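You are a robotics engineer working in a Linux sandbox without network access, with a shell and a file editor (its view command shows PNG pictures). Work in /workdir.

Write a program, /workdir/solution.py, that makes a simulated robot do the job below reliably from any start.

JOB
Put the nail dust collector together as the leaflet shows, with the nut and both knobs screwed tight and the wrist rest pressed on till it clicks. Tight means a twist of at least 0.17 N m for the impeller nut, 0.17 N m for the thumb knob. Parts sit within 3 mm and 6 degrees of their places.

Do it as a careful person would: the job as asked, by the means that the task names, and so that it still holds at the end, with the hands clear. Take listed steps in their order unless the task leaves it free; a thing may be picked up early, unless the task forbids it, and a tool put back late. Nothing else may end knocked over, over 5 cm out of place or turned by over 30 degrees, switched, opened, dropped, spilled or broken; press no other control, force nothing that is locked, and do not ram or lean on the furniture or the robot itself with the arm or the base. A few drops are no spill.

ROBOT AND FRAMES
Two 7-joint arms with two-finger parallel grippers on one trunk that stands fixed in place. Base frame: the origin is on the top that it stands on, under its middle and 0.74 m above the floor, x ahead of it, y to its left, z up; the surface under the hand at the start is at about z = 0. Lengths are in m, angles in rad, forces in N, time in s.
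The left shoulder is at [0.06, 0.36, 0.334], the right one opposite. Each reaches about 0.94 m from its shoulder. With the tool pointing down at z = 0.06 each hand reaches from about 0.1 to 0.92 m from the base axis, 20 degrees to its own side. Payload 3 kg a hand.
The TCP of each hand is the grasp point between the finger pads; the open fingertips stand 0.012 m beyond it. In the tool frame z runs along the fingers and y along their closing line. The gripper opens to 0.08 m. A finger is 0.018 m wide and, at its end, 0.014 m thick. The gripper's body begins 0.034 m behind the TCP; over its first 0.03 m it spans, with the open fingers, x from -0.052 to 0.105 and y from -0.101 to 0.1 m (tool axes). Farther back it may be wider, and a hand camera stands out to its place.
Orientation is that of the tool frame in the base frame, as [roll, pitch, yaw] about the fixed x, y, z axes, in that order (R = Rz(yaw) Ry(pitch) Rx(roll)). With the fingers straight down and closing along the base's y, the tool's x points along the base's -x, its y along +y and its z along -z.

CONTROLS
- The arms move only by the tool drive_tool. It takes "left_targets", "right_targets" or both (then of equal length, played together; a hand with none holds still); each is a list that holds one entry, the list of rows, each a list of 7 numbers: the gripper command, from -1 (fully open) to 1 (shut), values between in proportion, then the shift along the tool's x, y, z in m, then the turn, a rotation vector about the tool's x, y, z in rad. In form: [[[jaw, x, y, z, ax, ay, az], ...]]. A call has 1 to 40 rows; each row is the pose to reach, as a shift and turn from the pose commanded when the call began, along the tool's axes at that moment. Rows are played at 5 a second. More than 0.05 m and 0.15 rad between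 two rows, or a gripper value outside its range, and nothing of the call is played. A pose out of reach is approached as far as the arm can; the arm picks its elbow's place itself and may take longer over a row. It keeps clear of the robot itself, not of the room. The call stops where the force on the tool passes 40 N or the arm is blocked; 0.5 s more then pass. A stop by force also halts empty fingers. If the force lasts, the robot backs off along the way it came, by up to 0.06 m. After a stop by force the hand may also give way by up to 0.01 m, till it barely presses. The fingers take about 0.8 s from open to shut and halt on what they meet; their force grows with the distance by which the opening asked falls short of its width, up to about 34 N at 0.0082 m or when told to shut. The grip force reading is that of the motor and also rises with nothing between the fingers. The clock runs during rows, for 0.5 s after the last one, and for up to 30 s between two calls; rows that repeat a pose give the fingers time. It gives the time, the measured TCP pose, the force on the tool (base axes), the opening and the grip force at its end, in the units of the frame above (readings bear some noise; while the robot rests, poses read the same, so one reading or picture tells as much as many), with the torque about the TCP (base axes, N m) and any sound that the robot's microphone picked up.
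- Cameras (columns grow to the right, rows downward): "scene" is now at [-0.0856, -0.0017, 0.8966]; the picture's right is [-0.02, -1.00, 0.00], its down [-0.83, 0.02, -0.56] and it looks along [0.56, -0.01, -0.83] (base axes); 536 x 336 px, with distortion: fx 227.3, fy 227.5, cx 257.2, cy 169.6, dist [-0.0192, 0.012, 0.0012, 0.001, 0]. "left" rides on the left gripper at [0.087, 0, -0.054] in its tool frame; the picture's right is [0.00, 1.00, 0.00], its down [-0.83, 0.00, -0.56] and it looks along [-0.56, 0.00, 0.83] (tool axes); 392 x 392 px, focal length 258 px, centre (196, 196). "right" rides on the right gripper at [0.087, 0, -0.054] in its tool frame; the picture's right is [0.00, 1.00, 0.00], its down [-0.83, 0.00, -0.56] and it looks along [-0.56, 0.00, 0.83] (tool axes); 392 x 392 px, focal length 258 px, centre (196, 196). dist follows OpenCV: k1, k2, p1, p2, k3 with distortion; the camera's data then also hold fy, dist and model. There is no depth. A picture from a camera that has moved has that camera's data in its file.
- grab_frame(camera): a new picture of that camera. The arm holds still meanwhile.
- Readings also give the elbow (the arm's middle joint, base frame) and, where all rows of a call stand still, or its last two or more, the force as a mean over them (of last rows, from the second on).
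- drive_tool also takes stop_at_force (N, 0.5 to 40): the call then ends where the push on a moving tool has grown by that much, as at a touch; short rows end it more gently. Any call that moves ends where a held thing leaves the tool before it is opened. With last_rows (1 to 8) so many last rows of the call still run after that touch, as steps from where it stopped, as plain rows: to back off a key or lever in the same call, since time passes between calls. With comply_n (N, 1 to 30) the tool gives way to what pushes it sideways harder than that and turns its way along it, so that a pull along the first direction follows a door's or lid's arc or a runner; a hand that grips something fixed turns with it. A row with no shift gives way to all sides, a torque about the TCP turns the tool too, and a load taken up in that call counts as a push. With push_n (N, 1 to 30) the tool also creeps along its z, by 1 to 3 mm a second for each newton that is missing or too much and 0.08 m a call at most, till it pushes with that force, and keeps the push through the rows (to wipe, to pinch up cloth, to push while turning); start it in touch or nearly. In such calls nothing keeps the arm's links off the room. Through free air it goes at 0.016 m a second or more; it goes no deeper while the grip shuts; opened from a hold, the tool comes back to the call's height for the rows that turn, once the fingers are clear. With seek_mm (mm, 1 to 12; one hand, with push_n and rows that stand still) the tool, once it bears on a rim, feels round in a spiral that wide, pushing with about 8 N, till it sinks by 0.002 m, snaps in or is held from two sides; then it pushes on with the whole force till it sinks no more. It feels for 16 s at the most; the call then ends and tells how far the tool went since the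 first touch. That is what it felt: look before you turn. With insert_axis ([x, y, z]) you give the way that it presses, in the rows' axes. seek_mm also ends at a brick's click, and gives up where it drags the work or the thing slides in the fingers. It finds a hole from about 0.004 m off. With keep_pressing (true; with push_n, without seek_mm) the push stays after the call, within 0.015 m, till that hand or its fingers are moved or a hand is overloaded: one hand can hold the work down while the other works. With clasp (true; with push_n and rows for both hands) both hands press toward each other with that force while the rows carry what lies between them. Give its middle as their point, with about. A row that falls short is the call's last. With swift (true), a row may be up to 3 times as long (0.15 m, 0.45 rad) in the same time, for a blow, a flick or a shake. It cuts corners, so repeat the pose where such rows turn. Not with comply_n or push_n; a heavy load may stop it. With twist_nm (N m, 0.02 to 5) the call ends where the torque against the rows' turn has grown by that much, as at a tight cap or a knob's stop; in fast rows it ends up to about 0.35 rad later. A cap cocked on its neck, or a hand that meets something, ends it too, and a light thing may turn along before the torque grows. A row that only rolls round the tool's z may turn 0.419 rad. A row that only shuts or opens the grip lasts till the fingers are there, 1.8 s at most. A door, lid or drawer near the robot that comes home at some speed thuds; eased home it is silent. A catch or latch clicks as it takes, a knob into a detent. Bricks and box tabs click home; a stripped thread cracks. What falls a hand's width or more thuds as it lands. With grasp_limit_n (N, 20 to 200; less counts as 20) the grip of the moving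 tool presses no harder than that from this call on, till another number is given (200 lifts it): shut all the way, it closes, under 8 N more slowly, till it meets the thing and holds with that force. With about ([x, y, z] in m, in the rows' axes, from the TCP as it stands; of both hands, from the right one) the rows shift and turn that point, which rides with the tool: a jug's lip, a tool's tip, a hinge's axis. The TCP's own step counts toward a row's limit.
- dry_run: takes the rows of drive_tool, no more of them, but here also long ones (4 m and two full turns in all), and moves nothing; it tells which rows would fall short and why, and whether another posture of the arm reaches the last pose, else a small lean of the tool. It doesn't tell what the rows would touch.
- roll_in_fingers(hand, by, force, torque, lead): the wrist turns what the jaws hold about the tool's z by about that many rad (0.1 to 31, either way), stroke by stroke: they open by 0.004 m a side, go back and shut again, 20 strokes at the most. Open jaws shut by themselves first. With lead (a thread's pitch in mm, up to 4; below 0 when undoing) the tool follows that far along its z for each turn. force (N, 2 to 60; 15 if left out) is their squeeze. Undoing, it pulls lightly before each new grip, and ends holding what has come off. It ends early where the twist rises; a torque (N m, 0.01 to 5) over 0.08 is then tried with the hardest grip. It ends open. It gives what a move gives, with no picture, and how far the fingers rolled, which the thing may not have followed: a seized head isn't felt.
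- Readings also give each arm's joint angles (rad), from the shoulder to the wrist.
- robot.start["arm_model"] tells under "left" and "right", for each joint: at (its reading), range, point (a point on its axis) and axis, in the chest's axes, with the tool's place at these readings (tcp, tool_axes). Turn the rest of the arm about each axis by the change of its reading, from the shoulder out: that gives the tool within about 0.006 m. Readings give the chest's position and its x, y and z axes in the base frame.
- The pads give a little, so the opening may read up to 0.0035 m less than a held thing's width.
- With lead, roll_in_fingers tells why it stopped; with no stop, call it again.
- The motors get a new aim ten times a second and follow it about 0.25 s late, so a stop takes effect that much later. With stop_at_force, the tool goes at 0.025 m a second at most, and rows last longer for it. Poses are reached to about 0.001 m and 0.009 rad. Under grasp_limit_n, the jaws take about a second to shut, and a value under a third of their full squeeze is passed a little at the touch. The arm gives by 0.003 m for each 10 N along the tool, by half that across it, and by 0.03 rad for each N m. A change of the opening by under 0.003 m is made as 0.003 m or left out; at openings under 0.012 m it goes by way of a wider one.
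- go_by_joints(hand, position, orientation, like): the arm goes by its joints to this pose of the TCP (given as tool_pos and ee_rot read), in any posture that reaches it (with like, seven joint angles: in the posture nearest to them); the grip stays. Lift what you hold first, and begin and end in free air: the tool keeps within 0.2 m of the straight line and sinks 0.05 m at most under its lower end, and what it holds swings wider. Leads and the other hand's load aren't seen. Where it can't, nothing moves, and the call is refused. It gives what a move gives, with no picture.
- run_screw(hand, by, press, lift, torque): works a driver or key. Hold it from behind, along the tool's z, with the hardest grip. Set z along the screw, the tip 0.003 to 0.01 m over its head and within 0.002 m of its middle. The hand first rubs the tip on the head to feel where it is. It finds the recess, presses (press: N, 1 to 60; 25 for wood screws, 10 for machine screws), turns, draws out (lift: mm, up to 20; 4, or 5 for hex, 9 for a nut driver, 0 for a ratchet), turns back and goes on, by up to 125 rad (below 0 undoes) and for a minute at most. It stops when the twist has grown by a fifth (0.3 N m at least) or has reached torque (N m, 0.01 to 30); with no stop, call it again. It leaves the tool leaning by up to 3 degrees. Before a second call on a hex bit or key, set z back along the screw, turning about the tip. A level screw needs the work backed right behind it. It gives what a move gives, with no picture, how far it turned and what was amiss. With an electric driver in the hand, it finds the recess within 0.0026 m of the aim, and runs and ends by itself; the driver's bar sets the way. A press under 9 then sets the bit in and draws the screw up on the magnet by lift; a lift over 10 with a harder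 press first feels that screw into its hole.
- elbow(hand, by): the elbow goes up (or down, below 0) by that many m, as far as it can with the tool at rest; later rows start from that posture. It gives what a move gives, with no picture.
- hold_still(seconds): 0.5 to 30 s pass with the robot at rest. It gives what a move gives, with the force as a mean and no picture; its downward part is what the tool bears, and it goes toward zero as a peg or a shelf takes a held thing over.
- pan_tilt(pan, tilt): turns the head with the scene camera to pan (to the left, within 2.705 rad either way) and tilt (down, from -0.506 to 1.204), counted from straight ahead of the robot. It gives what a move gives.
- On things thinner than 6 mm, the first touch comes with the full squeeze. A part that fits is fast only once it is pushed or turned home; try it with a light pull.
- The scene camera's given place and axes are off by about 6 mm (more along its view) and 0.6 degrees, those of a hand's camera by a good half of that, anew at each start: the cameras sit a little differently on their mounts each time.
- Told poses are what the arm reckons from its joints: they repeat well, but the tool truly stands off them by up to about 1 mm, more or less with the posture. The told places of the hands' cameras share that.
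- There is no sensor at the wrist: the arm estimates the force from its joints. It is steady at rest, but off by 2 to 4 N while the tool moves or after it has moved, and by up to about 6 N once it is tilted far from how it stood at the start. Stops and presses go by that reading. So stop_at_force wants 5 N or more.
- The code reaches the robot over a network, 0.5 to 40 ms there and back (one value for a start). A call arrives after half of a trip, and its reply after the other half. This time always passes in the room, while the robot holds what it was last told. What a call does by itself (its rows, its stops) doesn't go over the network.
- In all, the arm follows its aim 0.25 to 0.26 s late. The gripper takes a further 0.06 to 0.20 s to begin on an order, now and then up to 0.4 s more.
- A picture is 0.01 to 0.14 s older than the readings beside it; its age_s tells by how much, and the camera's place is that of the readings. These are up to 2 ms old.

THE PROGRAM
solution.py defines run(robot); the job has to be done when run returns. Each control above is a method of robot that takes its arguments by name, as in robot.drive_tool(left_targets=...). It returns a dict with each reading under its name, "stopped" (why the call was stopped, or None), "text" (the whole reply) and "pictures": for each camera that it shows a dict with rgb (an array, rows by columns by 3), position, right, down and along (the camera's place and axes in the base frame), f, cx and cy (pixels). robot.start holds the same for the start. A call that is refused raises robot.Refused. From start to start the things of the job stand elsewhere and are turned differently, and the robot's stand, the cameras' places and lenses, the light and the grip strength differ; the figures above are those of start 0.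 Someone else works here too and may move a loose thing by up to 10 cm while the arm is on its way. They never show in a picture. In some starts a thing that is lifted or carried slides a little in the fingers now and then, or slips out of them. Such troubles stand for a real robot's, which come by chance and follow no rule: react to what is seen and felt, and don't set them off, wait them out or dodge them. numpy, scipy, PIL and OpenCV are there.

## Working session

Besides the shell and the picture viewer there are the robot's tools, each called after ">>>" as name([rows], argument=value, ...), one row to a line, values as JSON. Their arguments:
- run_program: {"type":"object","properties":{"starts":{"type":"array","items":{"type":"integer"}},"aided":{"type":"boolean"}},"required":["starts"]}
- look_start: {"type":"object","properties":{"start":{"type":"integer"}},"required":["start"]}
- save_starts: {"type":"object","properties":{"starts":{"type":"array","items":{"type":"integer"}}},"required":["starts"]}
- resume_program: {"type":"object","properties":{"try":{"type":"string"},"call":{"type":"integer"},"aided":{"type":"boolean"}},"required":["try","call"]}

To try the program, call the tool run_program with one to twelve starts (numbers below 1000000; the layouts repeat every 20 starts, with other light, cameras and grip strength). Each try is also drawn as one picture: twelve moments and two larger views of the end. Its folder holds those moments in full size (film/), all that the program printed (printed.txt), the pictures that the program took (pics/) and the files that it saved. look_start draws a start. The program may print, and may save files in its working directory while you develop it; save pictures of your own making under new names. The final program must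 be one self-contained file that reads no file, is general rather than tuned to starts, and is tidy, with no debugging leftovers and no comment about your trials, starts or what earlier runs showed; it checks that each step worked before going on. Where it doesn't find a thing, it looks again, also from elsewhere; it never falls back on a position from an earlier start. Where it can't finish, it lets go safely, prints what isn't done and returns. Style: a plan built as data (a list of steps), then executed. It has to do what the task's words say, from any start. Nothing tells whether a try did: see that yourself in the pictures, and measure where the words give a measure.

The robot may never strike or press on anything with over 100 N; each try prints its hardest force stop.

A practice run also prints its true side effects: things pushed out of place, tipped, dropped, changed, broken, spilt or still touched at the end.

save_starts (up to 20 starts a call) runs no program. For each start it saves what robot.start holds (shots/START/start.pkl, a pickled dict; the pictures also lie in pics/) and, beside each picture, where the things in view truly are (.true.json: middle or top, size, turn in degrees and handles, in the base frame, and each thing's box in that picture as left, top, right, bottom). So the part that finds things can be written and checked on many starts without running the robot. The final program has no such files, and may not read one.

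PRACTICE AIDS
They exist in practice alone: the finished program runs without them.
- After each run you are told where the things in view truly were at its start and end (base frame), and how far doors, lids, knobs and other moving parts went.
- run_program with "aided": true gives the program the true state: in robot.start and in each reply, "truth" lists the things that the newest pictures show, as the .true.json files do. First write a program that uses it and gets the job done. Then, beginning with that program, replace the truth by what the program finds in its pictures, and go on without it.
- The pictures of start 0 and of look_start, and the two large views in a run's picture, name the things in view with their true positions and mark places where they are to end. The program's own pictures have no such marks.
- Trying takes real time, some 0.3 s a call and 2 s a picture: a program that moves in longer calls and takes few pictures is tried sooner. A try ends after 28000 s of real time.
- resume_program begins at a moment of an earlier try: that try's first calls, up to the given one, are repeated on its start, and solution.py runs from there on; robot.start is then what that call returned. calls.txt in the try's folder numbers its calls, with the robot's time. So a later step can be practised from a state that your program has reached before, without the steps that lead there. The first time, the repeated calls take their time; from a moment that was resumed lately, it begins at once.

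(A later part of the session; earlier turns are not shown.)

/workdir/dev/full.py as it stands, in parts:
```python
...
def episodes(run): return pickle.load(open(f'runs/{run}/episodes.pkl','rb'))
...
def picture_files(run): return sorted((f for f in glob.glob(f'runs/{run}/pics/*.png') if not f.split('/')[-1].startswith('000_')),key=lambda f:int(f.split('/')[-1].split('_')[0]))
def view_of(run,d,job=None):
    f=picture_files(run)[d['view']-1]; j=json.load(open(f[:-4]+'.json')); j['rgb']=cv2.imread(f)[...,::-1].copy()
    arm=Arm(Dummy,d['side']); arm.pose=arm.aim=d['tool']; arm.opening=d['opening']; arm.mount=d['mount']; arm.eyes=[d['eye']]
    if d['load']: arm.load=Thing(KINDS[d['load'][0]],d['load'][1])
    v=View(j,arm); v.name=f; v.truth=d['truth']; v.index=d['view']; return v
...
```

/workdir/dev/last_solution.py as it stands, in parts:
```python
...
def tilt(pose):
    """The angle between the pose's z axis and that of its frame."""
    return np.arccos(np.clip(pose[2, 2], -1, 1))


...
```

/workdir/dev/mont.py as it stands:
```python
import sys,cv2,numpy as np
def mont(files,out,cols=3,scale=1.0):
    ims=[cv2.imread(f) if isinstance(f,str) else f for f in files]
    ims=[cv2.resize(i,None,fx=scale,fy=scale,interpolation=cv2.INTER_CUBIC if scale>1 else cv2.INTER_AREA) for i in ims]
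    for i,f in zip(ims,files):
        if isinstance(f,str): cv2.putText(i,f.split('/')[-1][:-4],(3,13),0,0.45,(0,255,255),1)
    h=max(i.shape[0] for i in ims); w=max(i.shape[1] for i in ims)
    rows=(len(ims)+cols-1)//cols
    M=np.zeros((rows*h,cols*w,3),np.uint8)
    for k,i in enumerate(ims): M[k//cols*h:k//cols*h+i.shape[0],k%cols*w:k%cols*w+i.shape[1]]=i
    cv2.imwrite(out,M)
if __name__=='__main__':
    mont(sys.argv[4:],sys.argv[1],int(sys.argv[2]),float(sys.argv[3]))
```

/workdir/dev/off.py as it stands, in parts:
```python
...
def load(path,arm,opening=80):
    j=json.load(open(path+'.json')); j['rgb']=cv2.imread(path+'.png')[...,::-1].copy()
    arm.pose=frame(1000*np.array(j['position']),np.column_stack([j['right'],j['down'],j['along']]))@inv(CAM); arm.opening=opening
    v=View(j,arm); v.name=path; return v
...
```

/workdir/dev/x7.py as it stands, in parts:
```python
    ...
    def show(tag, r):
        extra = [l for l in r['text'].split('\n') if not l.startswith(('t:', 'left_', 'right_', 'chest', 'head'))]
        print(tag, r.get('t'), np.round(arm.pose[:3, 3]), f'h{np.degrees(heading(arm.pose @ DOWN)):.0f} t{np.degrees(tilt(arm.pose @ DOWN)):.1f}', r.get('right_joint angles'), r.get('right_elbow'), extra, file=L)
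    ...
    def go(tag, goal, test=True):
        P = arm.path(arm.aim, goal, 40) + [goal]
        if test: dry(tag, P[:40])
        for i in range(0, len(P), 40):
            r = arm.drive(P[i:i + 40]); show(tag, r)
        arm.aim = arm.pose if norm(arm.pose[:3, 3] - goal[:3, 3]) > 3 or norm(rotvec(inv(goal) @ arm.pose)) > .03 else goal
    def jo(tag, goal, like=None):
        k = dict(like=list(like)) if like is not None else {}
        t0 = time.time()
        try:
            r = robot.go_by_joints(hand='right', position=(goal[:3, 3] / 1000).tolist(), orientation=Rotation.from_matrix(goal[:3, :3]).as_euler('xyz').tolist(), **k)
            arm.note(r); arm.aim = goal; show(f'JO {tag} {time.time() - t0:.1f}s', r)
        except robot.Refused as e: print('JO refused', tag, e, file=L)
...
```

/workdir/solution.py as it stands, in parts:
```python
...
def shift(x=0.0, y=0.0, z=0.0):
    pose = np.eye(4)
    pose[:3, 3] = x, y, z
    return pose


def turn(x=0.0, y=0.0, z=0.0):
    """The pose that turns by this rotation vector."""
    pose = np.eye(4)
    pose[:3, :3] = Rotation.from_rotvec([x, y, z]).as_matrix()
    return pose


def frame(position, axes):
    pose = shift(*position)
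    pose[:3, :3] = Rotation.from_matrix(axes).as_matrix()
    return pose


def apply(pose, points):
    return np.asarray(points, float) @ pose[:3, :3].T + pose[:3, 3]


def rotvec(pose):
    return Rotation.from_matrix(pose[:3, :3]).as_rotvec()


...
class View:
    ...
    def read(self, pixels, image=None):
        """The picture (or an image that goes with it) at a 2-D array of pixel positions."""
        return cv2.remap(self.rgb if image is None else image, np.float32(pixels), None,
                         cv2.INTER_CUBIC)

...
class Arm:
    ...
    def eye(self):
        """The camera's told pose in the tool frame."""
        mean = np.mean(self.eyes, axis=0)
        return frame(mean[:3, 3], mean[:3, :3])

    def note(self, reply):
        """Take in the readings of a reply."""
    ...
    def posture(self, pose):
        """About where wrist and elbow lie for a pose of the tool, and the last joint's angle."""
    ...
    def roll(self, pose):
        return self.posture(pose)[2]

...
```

```bash
cd /workdir && python3 - <<'E'
s=open('dev/x7.py').read()
i=s.index("    go('a'")
s=s[:i]+'''    from scipy.optimize import least_squares
    M = robot.start['arm_model']['right']; PT = 1000 * (np.array(M['point']) + robot.start['chest position'])
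    tcp = frame(1000 * (np.array(M['tcp']) + robot.start['chest position']), np.array(M['tool_axes']).T)
    def chain(q):
        T = np.eye(4)
        for i, (p, a, d) in enumerate(zip(PT, np.array(M['axis']), q - M['at'])):
            if i == 3: e = apply(T, p)
            T = T @ shift(*p) @ turn(*a * d) @ shift(*-p)
        return T @ tcp, e
    def ik(goal, out):
        want = arm.posture(goal)[1] + [0, arm.sign * out, 0]; q = np.array([0, 0, 0, 2, 0, 1, np.clip(arm.roll(goal), -3.4, 1.9)])
        def res(x):
            T, e = chain(x); m = inv(goal) @ T
            return np.concatenate([m[:3, 3], 300 * rotvec(m), 0.03 * (e - want), 0.5 * (x - q)])
        r = least_squares(res, q, bounds=(np.array(M['range']) + [0.15, -0.15]).T); print('ik', r.x, r.fun[:6], chain(r.x)[1], file=L); return r.x.tolist()
    def el(tag, by):
        r = robot.elbow(hand='right', by=by); arm.note(r); show(f'EL {tag} {by}', r)
    go('a', at(520, -400, 150))
    el('top', -0.05); el('', -0.05); el('', 0.2)
    go('b', at(450, -200, 200)); el('inner', -0.05); el('', 0.2)
    go('c', at(450, -550, 200)); el('outer', -0.05); el('', 0.2)
    go('d', at(400, -350, 150)); el('near', -0.08)
    go('near', at(321, -321, 90))
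    go('nearroll', at(321, -321, 90, 100))
    go('low', at(321, -321, 25, 100))
    go('nearroll', at(321, -321, 90, -60))
    go('out', at(450, -400, 200, 0)); el('', 0.2)
    for g, out in ((at(450, -400, 200), 200), (at(321, -321, 120), 200)): jo('out', g, ik(g, out))
    go('nearroll', at(321, -321, 90, 100))
    go('low', at(321, -321, 25, 100))
    go('nearroll', at(321, -321, 90, -30))
    go('nearer', at(260, -380, 90, 0))
    go('nearer', at(260, -380, 25, 0))
    go('nearer', at(260, -380, 130, 90))
    go('out', at(450, -400, 200, 0)); el('', 0.2)
    for g, out in ((at(520, -400, 200, 150), 0), (at(700, -100, 200, -100), 0), (at(470, -470, 330), 0)): jo('nat', g, ik(g, out))
'''
open('dev/x8.py','w').write(s)
E
cat src/[1-4]_*.py dev/x8.py > solution.py
```

```text
(no output)
```

>>> run_program(starts=[0], aided=true)

```text
start 0: the program ran to its end; ended at 78 s after 48 calls; force stops 0; side effects: none; picture: runs/023_start0/film.png
truly, at the start (base frame, m): collector housing middle [0.535, -0.077, 0.038], turned 86.0 degrees; fan impeller middle [0.518, -0.349, 0.016], turned -97.0 degrees; pleated filter middle [0.454, 0.323, 0.021], turned -50.0 degrees; top grille middle [0.637, 0.274, 0.021], turned 89.0 degrees; impeller nut middle [0.62, -0.211, 0.008], turned -149.0 degrees; thumb knob middle [0.401, -0.216, 0.014], turned -3.0 degrees; thumb knob middle [0.427, -0.367, 0.02], turned -9.0 degrees; wrist rest middle [0.621, -0.418, 0.017], turned -73.0 degrees; impeller board middle [0.541, -0.337, 0.003], turned 78.0 degrees; dust collector leaflet middle [0.238, -0.096, 0.133], turned 86.0 degrees; filter board middle [0.564, 0.275, 0.003], turned 89.0 degrees
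truly, at the end (base frame, m): collector housing middle [0.535, -0.077, 0.038], turned 86.0 degrees; fan impeller middle [0.518, -0.349, 0.016], turned -97.0 degrees; pleated filter middle [0.454, 0.323, 0.021], turned -50.0 degrees; top grille middle [0.637, 0.274, 0.021], turned 89.0 degrees; impeller nut middle [0.62, -0.211, 0.008], turned -149.0 degrees; thumb knob middle [0.401, -0.216, 0.014], turned -3.0 degrees; thumb knob middle [0.427, -0.367, 0.02], turned -9.0 degrees; wrist rest middle [0.621, -0.418, 0.017], turned -73.0 degrees; impeller board middle [0.541, -0.337, 0.003], turned 78.0 degrees; filter board middle [0.564, 0.275, 0.003], turned 89.0 degrees
```

```bash
cd /workdir && cut -c1-420 runs/023_start0/log.txt | sed 's/right joints allow a turn about the tool.s z of://'
```

```text
DRY a 0.09s dict_keys(['stopped', 'text', 'every row is in reach', 'truth', 'pictures']) every row is in reach
a 4.9 [ 520. -400.  150.] h0 t0.1 [-0.042, 0.072, -0.044, 2.527, 0.007, 0.543, -0.093] [0.165, -0.3678, 0.6429] [" [2.094, -3.491]"]
EL top -0.05 7.5 [ 520. -400.  150.] h0 t0.0 [1.374, 0.545, -1.4, 2.47, 0.834, 0.761, -0.674] [0.1739, -0.2042, 0.597] []
EL  -0.05 8.7 [ 520. -400.  150.] h0 t0.0 [1.421, 0.806, -1.466, 2.44, 1.073, 0.955, -0.817] [0.1762, -0.1411, 0.5469] []
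EL  0.2 10.4 [ 520. -401.  150.] h0 t0.1 [1.03, 0.162, -1.086, 2.522, 0.269, 0.56, -0.281] [0.1682, -0.3221, 0.6399] ['right hand out of reach, approached as far as the arm can: row 1']
DRY b 0.05s  every row is in reach
b 12.3 [ 450. -200.  200.] h0 t0.0 [1.182, -0.225, -0.82, 2.63, -0.264, 0.684, 0.581] [0.1101, -0.3971, 0.6551] [" [1.571, -4.887]"]
EL inner -0.05 13.8 [ 450. -200.  200.] h0 t0.0 [1.695, -0.604, -1.349, 2.581, -0.796, 0.89, 0.962] [0.16, -0.5131, 0.6041] []
EL  0.2 15.9 [ 450. -200.  200.] h0 t0.0 [0.646, -0.162, -0.265, 2.635, -0.068, 0.665, 0.438] [0.0951, -0.361, 0.6589] ['right hand out of reach, approached as far as the arm can: row 1']
DRY c 0.06s  every row is in reach
c 18.5 [ 449. -550.  200.] h0 t0.1 [0.258, -0.162, -0.73, 2.595, -0.173, 0.677, -0.332] [0.0829, -0.4111, 0.6558] [" [2.443, -3.84]"]
EL outer -0.05 20.1 [ 449. -550.  200.] h0 t0.0 [0.909, -0.595, -1.396, 2.545, -0.791, 0.89, 0.113] [0.0229, -0.5401, 0.604] []
EL  0.2 21.4 [ 450. -550.  200.] h0 t0.0 [0.627, -0.258, -1.11, 2.585, -0.36, 0.707, -0.192] [0.0671, -0.4459, 0.6492] ['right hand out of reach, approached as far as the arm can: row 1']
DRY d 0.05s  every row is in reach
d 23.4 [ 399. -350.  150.] h0 t0.1 [0.639, -0.307, -0.712, 2.901, -0.415, 0.513, 0.316] [0.0631, -0.4251, 0.654] [" [1.92, -4.538]"]
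EL near -0.08 24.9 [ 400. -350.  150.] h0 t0.0 [1.173, -0.731, -1.354, 2.826, -1.058, 0.846, 0.754] [0.058, -0.5741, 0.5811] []
DRY near 0.09s  every row is in reach
near 29.4 [ 321. -321.   90.] h0 t0.1 [-0.871, -0.459, 1.421, 3.032, 1.213, 0.487, -0.639] [0.039, -0.2089, 0.6229] [" [2.793, -2.967]"]
DRY nearroll 0.21s  every row is in reach
nearroll 32.7 [ 320. -321.   90.] h100 t0.2 [-0.871, -0.459, 1.421, 3.032, 1.206, 0.489, -2.379] [0.039, -0.2089, 0.6229] [" [4.538, -1.222]"]
DRY low 0.07s  every row is in reach
low 34.0 [ 321. -321.   25.] h100 t0.2 [-1.548, -0.525, 2.162, 2.882, 1.693, 0.431, -2.768] [0.1239, -0.16, 0.584] [" [4.887, -0.873]"]
DRY nearroll 0.06s  every row is in reach
nearroll 38.7 [ 321. -321.   90.] h-60 t0.3 [-0.908, -0.592, 1.501, 3.019, 1.323, 0.607, 0.353] [0.0191, -0.174, 0.5991] [" [1.745, -4.014]"]
DRY out 0.20s  every row is in reach
out 41.2 [ 450. -401.  200.] h-0 t0.3 [-1.176, -0.51, 1.14, 2.686, 0.665, 0.81, -0.586] [0.081, -0.2169, 0.6271] [" [2.967, -3.491]"]
EL  0.2 42.4 [ 450. -400.  200.] h-0 t0.2 [-0.86, -0.333, 0.803, 2.712, 0.377, 0.703, -0.375] [0.073, -0.2839, 0.6511] ['right hand out of reach, approached as far as the arm can: row 1']
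ik [ 1.03 -0.58 -1.21  2.68 -0.75  0.85  0.44] [-0.01  0.    0.01  0.    0.01 -0.  ] [  49.26 -528.16  613.98]
JO out 2.5s 46.3 [ 450. -399.  200.] h-0 t0.3 [0.986, -0.539, -1.161, 2.69, -0.702, 0.815, 0.412] [0.049, -0.5141, 0.6219] []
ik [-1.02 -1.52  1.58  2.89  1.52  1.56 -0.76] [-27.83   4.28   0.66   2.66  19.39   0.  ] [-35.09 -48.11 349.48]
JO refused out it found no way there; nothing moved
DRY nearroll 0.14s  every row is in reach
nearroll 52.2 [ 321. -321.   90.] h100 t0.1 [-0.873, -0.456, 1.422, 3.032, 1.211, 0.482, -2.379] [0.04, -0.2091, 0.6227] [" [4.538, -1.222]"]
DRY low 0.19s  every row is in reach
low 53.5 [ 322. -321.   25.] h100 t0.1 [-1.553, -0.522, 2.164, 2.88, 1.681, 0.428, -2.754] [0.1249, -0.1609, 0.585] [" [4.887, -0.873]"]
DRY nearroll 0.06s  every row is in reach
nearroll 57.6 [ 321. -321.   90.] h-30 t0.2 [-0.901, -0.56, 1.485, 3.023, 1.304, 0.578, -0.161] [0.0239, -0.1822, 0.6049] [" [2.269, -3.491]"]
DRY nearer 0.22s  right hand would fall short: row 1, 2, 3, 4, 5 (row 1: joint 4 at its end (1 is at the shoulder); short by 0.009 m and 0.052 rad; no clear posture reaches the last pose from here; it does with the tool turned by [-0.192, 0.192, 0.0] rad about the base axes)
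nearer 58.4 [ 312. -329.   90.] h-26 t0.1 [-0.911, -0.902, 1.585, 3.032, 1.496, 0.902, -0.321] [-0.0271, -0.1128, 0.5288] ['right hand out of reach, approached as far as the arm can: row 1 (row 1: joint 4 at its end (1 is at the shoulder); short by 0.009 m and 0.052 rad)', " [2.269, -3.316]"]
DRY nearer 0.07s  right hand would fall short: row 1, 2, 3, 4, 5 (row 1: joint 4 at its end (1 is at the shoulder); short by 0.023 m and 0.105 rad; no clear posture reaches the last pose from here; it does with the tool turned by [-0.192, 0.192, 0.0] rad about the base axes)
nearer 59.1 [ 312. -330.   88.] h-25 t0.1 [-0.918, -0.949, 1.604, 3.032, 1.522, 0.948, -0.339] [-0.0311, -0.1051, 0.5159] ['right hand out of reach, approached as far as the arm can: row 1 (row 1: joint 4 at its end (1 is at the shoulder); short by 0.023 m and 0.105 rad)', " [2.269, -3.316]"]
DRY nearer 0.12s  right hand would fall short: row 1, 2, 3, 4, 5, 6, 7, 8, 9, 10, 11, 12, 13, 14, 15, 16 (row 1: the arm would meet the robot's body; short by 0.005 m and 0.122 rad; another posture of the arm reaches the last pose)
nearer 59.8 [ 312. -330.   88.] h-25 t0.1 [-0.916, -0.976, 1.611, 3.032, 1.532, 0.974, -0.349] [-0.0349, -0.101, 0.5089] ["right hand out of reach, approached as far as the arm can: row 1 (row 1: the arm would meet the robot's body; short by 0.005 m and 0.122 rad)", " [1.222, -3.316]"]
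DRY out 0.05s  every row is in reach
out 61.5 [ 449. -401.  201.] h-0 t0.1 [-1.403, -0.932, 1.342, 2.639, 1.051, 1.122, -0.853] [0.099, -0.1072, 0.5368] [" [2.967, -3.316]"]
EL  0.2 63.3 [ 450. -401.  200.] h-0 t0.0 [-0.799, -0.319, 0.738, 2.717, 0.335, 0.693, -0.347] [0.0709, -0.2918, 0.6529] ['right hand out of reach, approached as far as the arm can: row 1']
ik [-0.06 -0.05 -0.03  2.51 -0.    0.68 -2.7 ] [ 0. -0. -0. -0. -0. -0.] [ 127.72 -366.52  653.52]
JO nat 2.5s 67.2 [ 520. -400.  200.] h150 t0.2 [-0.171, -0.045, 0.084, 2.508, 0.012, 0.679, -2.716] [0.1281, -0.365, 0.653] []
ik [ 0.81  0.64 -0.52  1.59  0.36  1.01  1.93] [-0.05  0.02  0.    0.02  0.06 -0.07] [ 258.53 -210.66  545.88]
JO nat 4.2s 74.2 [ 700. -100.  200.] h-100 t0.1 [0.782, 0.627, -0.485, 1.595, 0.332, 1.005, 1.937] [0.26, -0.2149, 0.5471] []
ik [-0.26 -0.37 -0.01  2.47 -0.    1.04 -0.26] [-0. -0. -0. -0.  0. -0.] [  24.11 -351.24  658.61]
JO nat 2.3s 77.9 [ 470. -471.  330.] h0 t0.1 [-0.241, -0.368, -0.021, 2.464, -0.007, 1.047, -0.26] [0.024, -0.353, 0.6591] []
```

```bash
cd /workdir && python3 - <<'E'
import json,glob,numpy as np
for s in range(20):
    f=glob.glob(f'shots/{s}/pics/*scene.true.json') or glob.glob(f'shots/{s}/*scene*.true.json')
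    T=json.load(open(f[0])); T=T if isinstance(T,list) else T.get('things')
    o=[]
    for t in T:
        c=1000*np.array(t['centre']); r=min(np.hypot(c[0]-60,c[1]-y) for y in (360,-360))
        if 'board' in t['name']: continue
        if r<350 and 'leaflet' not in t['name']: o.append(f"{t['name']} {c.round()} r{r:.0f}")
        if 'housing' in t['name'] or 'leaflet' in t['name']: o.append(f"{t['name'][-7:]}{c[:2].round()}")
    print(s,'; '.join(o))
E
grep -c "slipped out" runs/0{14,15,19,20}_*/printed.txt; grep -h "slipped out" runs/0{14,15,19,20}_*/printed.txt | sort | uniq -c
```

```text
0 housing[535. -77.]; leaflet[238. -96.]
1 housing[527. -87.]; leaflet[236. -42.]
2 housing[555. -58.]; leaflet[ 252. -117.]
3 housing[ 490. -156.]; leaflet[ 247. -147.]
4 housing[509. -25.]; fan impeller [ 384. -314.   16.] r327; pleated filter [395. 378.  21.] r335
5 housing[479. -78.]; leaflet[248.  -5.]
6 housing[ 560. -159.]
7 housing[ 518. -111.]; impeller nut [ 375. -302.   12.] r320; thumb knob [ 382. -370.   20.] r322; leaflet[188. -44.]
8 housing[428. -71.]; fan impeller [ 346. -369.   16.] r286; pleated filter [372. 356.  21.] r312
9 housing[503. -13.]; fan impeller [ 401. -301.   16.] r346; pleated filter [382. 390.  21.] r323; leaflet[188. -68.]
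10 housing[453.  34.]; fan impeller [ 321. -321.   16.] r264; pleated filter [356. 405.  21.] r299
11 housing[460.  10.]
12 housing[455.   4.]; leaflet[209.  37.]
13 housing[ 495. -155.]; leaflet[ 249. -167.]
14 housing[538. -67.]; leaflet[242.  51.]
15 housing[ 528. -164.]; leaflet[ 263. -102.]
16 housing[549.  41.]; leaflet[233.  -5.]
17 housing[460.  10.]
18 housing[ 480. -109.]
19 housing[453. -17.]; leaflet[192.  44.]
runs/014_start1/printed.txt:0
runs/014_start12/printed.txt:0
runs/014_start2/printed.txt:1
runs/014_start3/printed.txt:2
runs/015_start1/printed.txt:0
runs/015_start2/printed.txt:0
runs/015_start3/printed.txt:1
runs/015_start4/printed.txt:4
runs/019_start0/printed.txt:3
runs/019_start1/printed.txt:0
runs/019_start12/printed.txt:0
runs/019_start3/printed.txt:0
runs/020_start12/printed.txt:0
runs/020_start17/printed.txt:0
runs/020_start2/printed.txt:0
runs/020_start5/printed.txt:0
runs/020_start6/printed.txt:2
runs/020_start7/printed.txt:0
runs/020_start8/printed.txt:0
runs/020_start9/printed.txt:1
      1     raise Setback(f'the {name} slipped out of the fingers')
      1 <run_path>.Setback: the impeller slipped out of the fingers
      3 filter in its pocket: the filter slipped out of the fingers
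      1 impeller on the shaft: the impeller slipped out of the fingers
      1 impeller: the impeller slipped out of the fingers
      1 nut: the nut slipped out of the fingers
      2 wrist rest clicked on: the wrist rest slipped out of the fingers
      4 wrist rest: the wrist rest slipped out of the fingers
```

```bash
cd /workdir && for r in 13 15 16; do echo == $r; python3 dev/lg.py 021_start$r 0 99999 steps | cut -c1-130 | head -24; done; ls runs/021_start13/film
```

```text
== 13
0 0 carry_out impeller on the shaft
60 110 -> identify impeller(429.2 -496.6 5.2 h0.0 t6.7) sup0.81 sc660.47
71 122 INJECT impeller 148.5946968375665
73 127 SETBACK the impeller slipped out of the fingers
75 130 carry_out impeller on the shaft
92 165 -> look_at_seat None
119 219 -> identify impeller(453.2 -311.0 11.6 h0.0 t12.6) sup0.77 sc571.46
119 219 SETBACK there is no room to grip the impeller
121 224 carry_out impeller on the shaft
138 263 -> look_at_seat None
166 320 -> identify impeller(453.1 -311.1 11.7 h0.0 t12.7) sup0.79 sc597.93
166 320 SETBACK there is no room to grip the impeller
168 324 carry_out impeller on the shaft
185 361 -> look_at_seat None
213 417 -> identify impeller(453.2 -311.1 11.6 h0.1 t12.6) sup0.79 sc592.99
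213 417 SETBACK there is no room to grip the impeller
215 422 carry_out impeller on the shaft
232 459 -> look_at_seat None
260 514 -> identify impeller(453.2 -311.1 11.6 h0.2 t12.5) sup0.77 sc564.19
260 514 SETBACK there is no room to grip the impeller
262 519 END cpu 139.430554354
== 15
0 0 carry_out impeller on the shaft
60 113 -> identify impeller(430.6 -495.3 5.3 h-0.0 t0.0) sup0.82 sc683.38
71 125 INJECT impeller 32.01332923767619
73 130 SETBACK the impeller slipped out of the fingers
75 133 carry_out impeller on the shaft
92 167 -> look_at_seat None
120 223 -> identify impeller(461.0 -323.5 17.5 h-0.2 t0.0) sup0.65 sc444.34
130 238 SETBACK the fingers did not close on the impeller as they should
133 242 carry_out impeller on the shaft
150 279 -> look_at_seat None
177 337 -> identify impeller(460.9 -323.5 17.7 h-0.2 t0.0) sup0.65 sc439.29
187 351 SETBACK the fingers did not close on the impeller as they should
189 354 carry_out impeller on the shaft
206 392 -> look_at_seat None
233 448 -> identify impeller(460.9 -323.7 17.4 h0.4 t0.0) sup0.65 sc437.58
243 462 SETBACK the fingers did not close on the impeller as they should
246 467 carry_out impeller on the shaft
264 505 -> look_at_seat None
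292 559 -> identify impeller(460.9 -323.5 17.8 h-0.1 t0.0) sup0.65 sc444.05
302 573 SETBACK the fingers did not close on the impeller as they should
304 576 END cpu 147.119586505
== 16
0 0 carry_out impeller on the shaft
61 110 -> identify None
86 168 -> identify impeller(539.4 -389.7 -0.1 h0.0 t0.0) sup0.83 sc694.41
97 180 INJECT impeller 21.832114460766014
99 184 SETBACK the impeller slipped out of the fingers
101 189 carry_out impeller on the shaft
119 228 -> look_at_seat None
157 315 -> identify None
184 382 -> identify None
184 382 SETBACK the impeller is not to be found
186 395 carry_out impeller on the shaft
204 434 -> look_at_seat None
242 523 -> identify None
267 583 -> identify impeller(516.6 -62.9 41.2 h2.3 t68.8) sup0.76 sc566.27
267 583 SETBACK there is no room to grip the impeller
269 596 carry_out impeller on the shaft
286 629 -> look_at_seat None
324 706 -> identify None
349 762 -> identify None
349 762 SETBACK the impeller is not to be found
351 772 carry_out impeller on the shaft
369 807 -> look_at_seat None
407 884 -> identify None
433 941 -> identify None
00_0s.png
01_34s.png
02_55s.png
03_80s.png
04_113s.png
05_143s.png
06_175s.png
07_224s.png
08_285s.png
09_358s.png
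10_422s.png
11_519s.png
```

```bash
cd /workdir && cat > dev/d11.py <<'E'
exec(open('dev/full.py').read())
ims=[]
for run,k in (('021_start13',1),('021_start15',1),('021_start16',3)):
    E=[e for e in episodes(run) if e['name']=='identify']
    e=E[k] if run!='021_start16' else [e for e in E if e.get('result') and tilt(e['result']['pose'])>1][0]
    for d in e['args'][1]:
        v=view_of(run,d); ims.append(cv2.resize(v.rgb.clip(0,255).astype(np.uint8)[...,::-1],(392,392)))
    print(run,[ (t['name'],t['centre'],t['tilt']) for t in v.truth if 'impeller' in t['name']])
cv2.imwrite('pics/d11.png',np.vstack([np.hstack(ims[i:i+3]) for i in (0,3,6)]))
E
python3 dev/d11.py; python3 dev/lg.py 021_start14 0 99999 steps | cut -c1-130 | tail -32
```

```text
021_start13 [('fan impeller', [0.453, -0.309, 0.021], 13), ('impeller nut', [0.488, -0.353, 0.014], 0), ('impeller board', [0.528, -0.401, 0.003], 0)]
021_start15 []
021_start16 [('fan impeller', [0.517, -0.072, 0.045], 69), ('impeller nut', [0.472, -0.142, 0.014], 0), ('impeller board', [0.548, -0.228, 0.003], 0)]
1511 2885 -> identify wrist rest(707.4 -159.7 -0.5 h56.7 t0.0) sup0.83 sc296.59
1525 2902 -> check_load 367 +0.0 (0.6 0.8 29.0 h0.0 t0.1) sup0.00 trueoff [-0.6 -2.2 -0.2]
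1532 2908 -> check_load 368 +0.0 (0.6 0.8 29.0 h0.0 t0.1) sup0.00 trueoff [-0.2 -2.2  0.2]
1538 2913 -> check_load 369 +0.0 (0.6 0.8 29.0 h0.0 t0.1) sup0.00 trueoff [-0.2 -2.3  0.1]
1544 2917 -> check_load 370 +0.0 (0.6 0.8 29.0 h0.0 t0.1) sup0.00 trueoff [-0.2 -2.5  0.1]
1550 2922 -> check_load 371 +0.0 (0.6 0.8 29.0 h0.0 t0.1) sup0.00 trueoff [-0.3 -1.8  0.3]
1556 2927 -> check_load 372 +0.0 (0.6 0.8 29.0 h0.0 t0.1) sup0.00 trueoff [-0.1 -2.5  0. ]
1562 2932 -> check_load 373 +0.0 (0.6 0.8 29.0 h0.0 t0.1) sup0.00 trueoff [-1.1 -1.7  0.1]
1568 2936 -> check_load 374 +0.0 (0.6 0.8 29.0 h0.0 t0.1) sup0.00 trueoff [ 0.  -2.   0.1]
1574 2941 -> check_load 375 +0.0 (0.6 0.8 29.0 h0.0 t0.1) sup0.00 trueoff [-0.3 -1.8  0.2]
1580 2946 -> check_load 376 +0.0 (0.6 0.8 29.0 h0.0 t0.1) sup0.00 trueoff [-0.7 -2.3 -0.1]
1586 2950 -> check_load 377 +0.0 (0.6 0.8 29.0 h0.0 t0.1) sup0.00 trueoff [-0.6 -1.7  0.2]
1592 2955 -> check_load 378 +0.0 (0.6 0.8 29.0 h0.0 t0.1) sup0.00 trueoff [-0.9 -1.3  0.9]
1598 2960 -> check_load 379 +0.0 (0.6 0.8 29.0 h0.0 t0.1) sup0.00 trueoff [-0.  -1.9  0.1]
1604 2965 -> check_load 380 +0.0 (0.6 0.8 29.0 h0.0 t0.1) sup0.00 trueoff [-0.3 -2.   0.1]
1610 2969 -> check_load 381 +0.0 (0.6 0.8 29.0 h0.0 t0.1) sup0.00 trueoff [-0.2 -1.4 -0.1]
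1616 2974 -> check_load 382 +0.0 (0.6 0.8 29.0 h0.0 t0.1) sup0.00 trueoff [-0.8 -1.6  0.8]
1622 2979 -> check_load 383 +0.0 (0.6 0.8 29.0 h0.0 t0.1) sup0.00 trueoff [-0.5 -1.3 -0.2]
1628 2984 -> check_load 384 +0.0 (0.6 0.8 29.0 h0.0 t0.1) sup0.00 trueoff [-1.2 -2.   0.9]
1634 2989 -> check_load 385 +0.0 (0.6 0.8 29.0 h0.0 t0.1) sup0.00 trueoff [-1.2 -1.9  0.9]
1640 2993 -> check_load 386 +0.0 (0.6 0.8 29.0 h0.0 t0.1) sup0.00 trueoff [-0.2 -1.2  0.6]
1646 2998 -> check_load 387 +0.0 (0.6 0.8 29.0 h0.0 t0.1) sup0.00 trueoff [-0.2 -1.1  0.8]
1652 3003 -> check_load 388 +0.0 (0.6 0.8 29.0 h0.0 t0.1) sup0.00 trueoff [-0.8 -2.   0.5]
1658 3008 -> check_load 389 +0.0 (0.6 0.8 29.0 h0.0 t0.1) sup0.00 trueoff [-0.9 -1.6  0.5]
1664 3013 -> check_load 390 +0.0 (0.6 0.8 29.0 h0.0 t0.1) sup0.00 trueoff [-0.2 -1.4  0.5]
1670 3017 -> check_load 391 +0.0 (0.6 0.8 29.0 h0.0 t0.1) sup0.00 trueoff [-0.8 -1.4  0.7]
1671 3018 SETBACK the wrist rest does not find its seat
1680 3034 carry_out wrist rest clicked on
1699 3067 -> look_at_seat None
1725 3113 -> identify wrist rest(706.5 -157.0 0.0 h56.8 t0.0) sup0.85 sc307.80
1737 3129 SETBACK the wrist rest slipped out of the fingers
1739 3133 END cpu 382.897308314
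```

View /workdir/pics/d11.png

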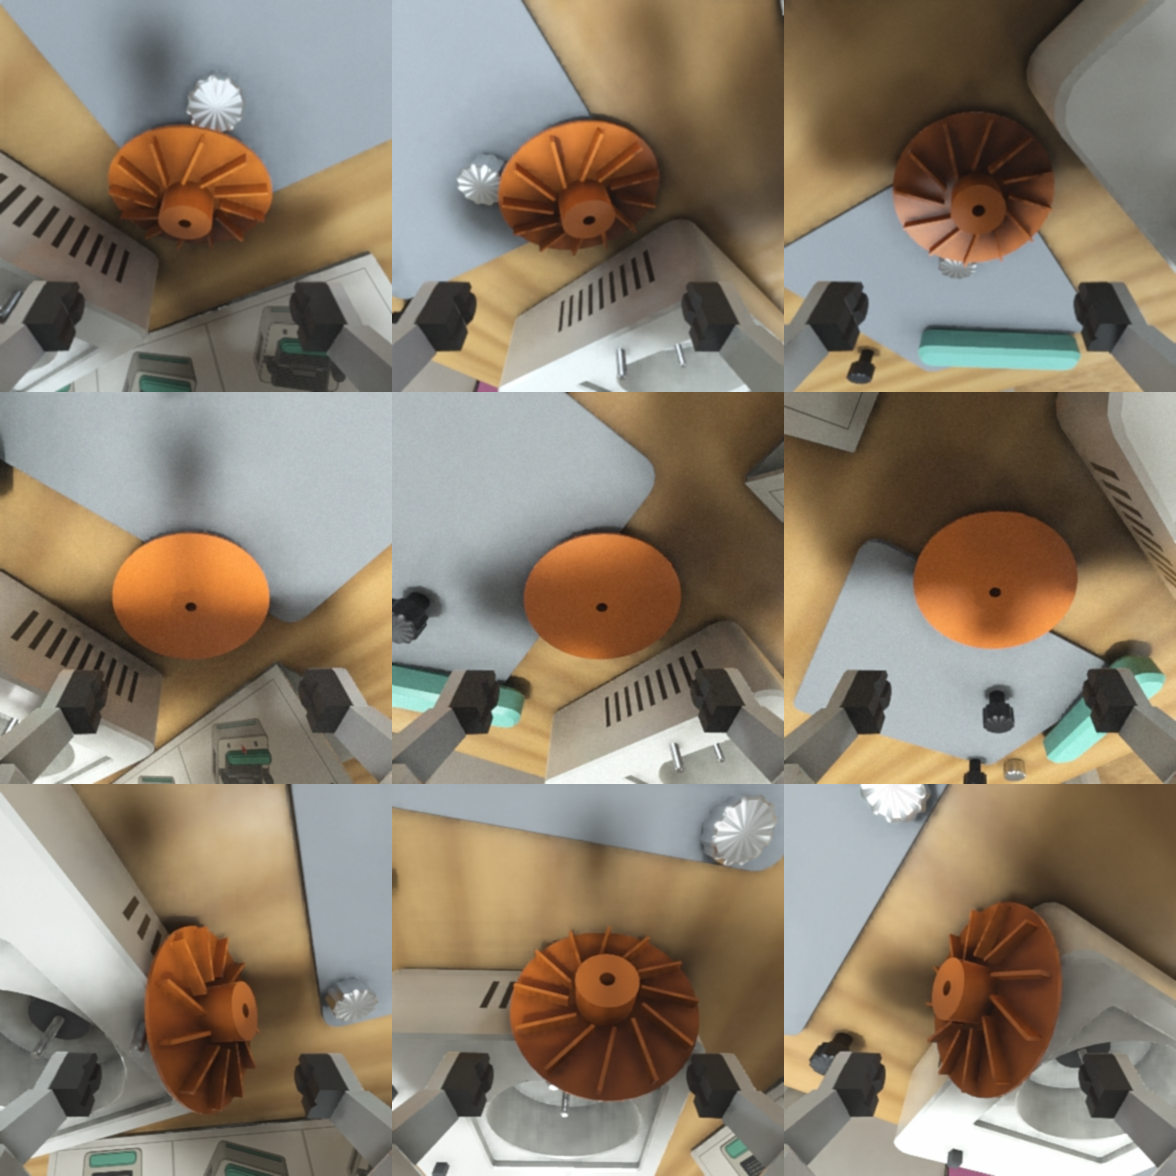

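```bash
cd /workdir && cat > dev/d11.py <<'E'
exec(open('dev/full.py').read())
run='021_start14'; ims=[]
E=episodes(run); I=[e for e in E if e['name']=='identify' and e['call']==1511][0]
for d in I['args'][1]:
    v=view_of(run,d); ims.append(v.rgb.clip(0,255).astype(np.uint8)[...,::-1])
print([(t['name'],t['centre'],t['tilt'],t['yaw']) for t in v.truth if 'rest' in t['name']])
F=picture_files(run)
for k in (366,367,370): ims.append(cv2.imread(F[k-1]))
cv2.imwrite('pics/d11.png',np.vstack([np.hstack(ims[i:i+3]) for i in (0,3)]))
E
python3 dev/d11.py; python3 dev/lg.py 021_start14 0 99999 steps | grep -v "sup0.00" | cut -c1-130 | tail -22;  python3 dev/lg.py 021_start14 1511 1534 full | cut -c1-200
```

```text
[('wrist rest', [0.708, -0.159, 0.011], 180, -124.0)]
994 2276 -> look_at_seat knob(505.3 -143.3 63.3 h84.4 t0.0) sup0.56 sc77.56
994 2276 carry_out wrist rest clicked on
1027 2329 -> identify wrist rest(616.5 -349.3 6.0 h92.6 t0.0) sup0.86 sc319.28
1039 2343 INJECT wrist rest 27.113758757388368
1041 2349 SETBACK the wrist rest slipped out of the fingers
1044 2355 carry_out wrist rest clicked on
1061 2387 -> look_at_seat None
1087 2433 -> identify wrist rest(709.6 -161.6 -0.6 h55.4 t0.0) sup0.83 sc295.98
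1247 2567 SETBACK the wrist rest does not find its seat
1256 2582 carry_out wrist rest clicked on
1274 2613 -> look_at_seat None
1299 2659 -> identify wrist rest(707.7 -159.6 -0.5 h55.8 t0.0) sup0.80 sc277.28
1459 2793 SETBACK the wrist rest does not find its seat
1468 2809 carry_out wrist rest clicked on
1486 2841 -> look_at_seat None
1511 2885 -> identify wrist rest(707.4 -159.7 -0.5 h56.7 t0.0) sup0.83 sc296.59
1671 3018 SETBACK the wrist rest does not find its seat
1680 3034 carry_out wrist rest clicked on
1699 3067 -> look_at_seat None
1725 3113 -> identify wrist rest(706.5 -157.0 0.0 h56.8 t0.0) sup0.85 sc307.80
1737 3129 SETBACK the wrist rest slipped out of the fingers
1739 3133 END cpu 382.897308314
1511 2885 identify wrist rest(708.3 -154.3 3.0 h55.0 t0.0) sup0.00 sc0.77
1511 2885 best [363, 364, 365] wrist rest(707.1 -159.4 -0.5 h56.6 t1.8) sup0.86 sc312.18 | next [] 0.0s truth [([0.708, -0.159, 0.011], -124.0, 180)]
1511 2885 best [363, 364, 365] wrist rest(707.1 -159.4 -0.5 h56.6 t1.8) sup0.86 sc312.69 | next [] 0.3s truth [([0.708, -0.159, 0.011], -124.0, 180)]
1511 2885 fit [363, 364, 365] wrist rest(707.4 -159.7 -0.5 h56.7 t0.0) sup0.83 sc296.59 truth [([0.708, -0.159, 0.011], -124.0, 180)]
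1511 2885 -> identify wrist rest(707.4 -159.7 -0.5 h56.7 t0.0) sup0.83 sc296.59
1511 2885 pick right wrist rest(707.4 -159.7 -0.5 h56.7 t0.0) sup0.83 sc296.59
1512 2887 r n2  (707.7 -154.8 97.6 h-31.3 t0.1) f[0.2 1.4 -0.9] m[0.02 0.06 0.07] w75.8 e17
1513 2890 r n14  (714.3 -165.5 67.5 h56.6 t11.7) f[0.0 2.2 0.6] m[-0.03 0.05 -0.02] w75.8 e36
1514 2890 fit [363, 364, 365, 366] wrist rest(707.4 -159.7 -0.5 h56.7 t0.0) sup0.84 sc402.40 truth [([0.708, -0.159, 0.011], -124.0, 180)]
1514 2890 fit [366] wrist rest(707.4 -159.7 -0.5 h56.7 t0.0) sup0.84 sc106.51 truth [([0.708, -0.159, 0.011], -124.0, 180)]
1515 2892 r n2  (714.3 -165.5 67.1 h56.6 t11.7) f[-0.2 2.2 0.4] m[-0.05 -0.01 0.0] w45.9 e36
1516 2893 r n5 F (711.0 -162.9 47.6 h56.6 t11.7) f[-0.5 1.2 0.4] m[-0.1 0.0 0.16] w45.9 e37
1517 2894 r n3 F (709.1 -160.8 36.8 h56.6 t11.7) f[-0.8 1.1 0.7] m[-0.1 0.0 0.12] w45.9 e37
1518 2895 r n2 F (708.5 -160.9 31.9 h56.6 t11.7) f[-0.3 0.6 0.2] m[-0.08 -0.04 0.12] w45.9 e37
1519 2896 r n2 F (707.7 -159.4 28.1 h56.6 t11.7) f[0.2 0.6 0.3] m[0.03 0.01 0.14] w45.9 e38
1520 2897 r n2  (707.9 -159.4 28.6 h56.6 t11.7) f[0.1 0.6 1.0] m[0.08 0.03 0.13] w33.7 e38
1521 2898 r n2  (708.3 -159.8 58.1 h56.6 t11.7) f[-0.1 1.3 -0.6] m[-0.14 0.11 0.12] w33.7 e37
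1521 2898 -> pick load (0.6 0.8 29.0 h0.0 t0.1)
1521 2898 insert right wrist rest clicked on
1522 2900 r n3  (708.5 -160.0 124.9 h56.6 t11.7) f[0.3 0.6 0.0] m[0.12 0.08 0.1] w33.7 e35
1523 2901 r n6  (607.3 -75.7 125.4 h84.1 t0.4) f[-0.3 1.2 -0.9] m[-0.14 0.0 -0.02] w33.7 e45
1524 2902 r n2  (607.7 -75.9 117.3 h84.0 t0.4) f[0.5 1.3 -0.4] m[-0.25 0.13 0.05] w33.7 e46
1525 2902 -> check_load 367 +0.0 (0.6 0.8 29.0 h0.0 t0.1) sup0.00 trueoff [-0.6 -2.2 -0.2]
1525 2902 fit [367] housing(513.2 -67.6 0.0 h84.3 t0.0) sup0.60 sc11.71 truth [([0.535, -0.069, 0.038], 84.0, 0)]
1526 2903 r n3 F (607.8 -75.7 108.9 h84.0 t0.4) f[0.3 1.1 -0.5] m[-0.09 -0.03 -0.01] w33.7 e47
1527 2904 r n2 F (607.8 -76.7 104.4 h84.0 t0.4) f[0.0 2.0 -1.2] m[-0.09 0.06 0.0] w33.7 e46
1528 2905 r n1 F (607.6 -76.4 102.0 h84.5 t0.2) f[0.2 2.0 -0.7] m[-0.14 0.17 0.14] w33.7 e47
1529 2906 r n1 F (607.4 -76.4 99.5 h84.5 t0.2) f[0.8 1.6 -0.3] m[-0.15 0.17 0.14] w33.7 e48
1530 2907 r n1 F (607.7 -76.5 98.8 h84.5 t0.3) f[0.7 1.5 0.4] m[-0.21 0.13 0.14] w33.7 e47
1531 2908 r n11 F (607.6 -76.5 98.7 h84.5 t0.2) f[0.6 1.6 0.3] m[-0.18 0.07 0.07] w33.7 e47 stopped in row 4 (right): TOUCH
1532 2908 -> check_load 368 +0.0 (0.6 0.8 29.0 h0.0 t0.1) sup0.00 trueoff [-0.2 -2.2  0.2]
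1533 2909 r n2  (607.3 -76.6 105.5 h84.5 t0.2) f[0.3 0.4 -1.1] m[0.03 0.04 0.04] w33.7 e46
1534 2910 r n2 F (607.4 -75.6 100.1 h84.5 t0.3) f[0.7 1.0 0.1] m[-0.02 0.12 0.05] w33.7 e47
```

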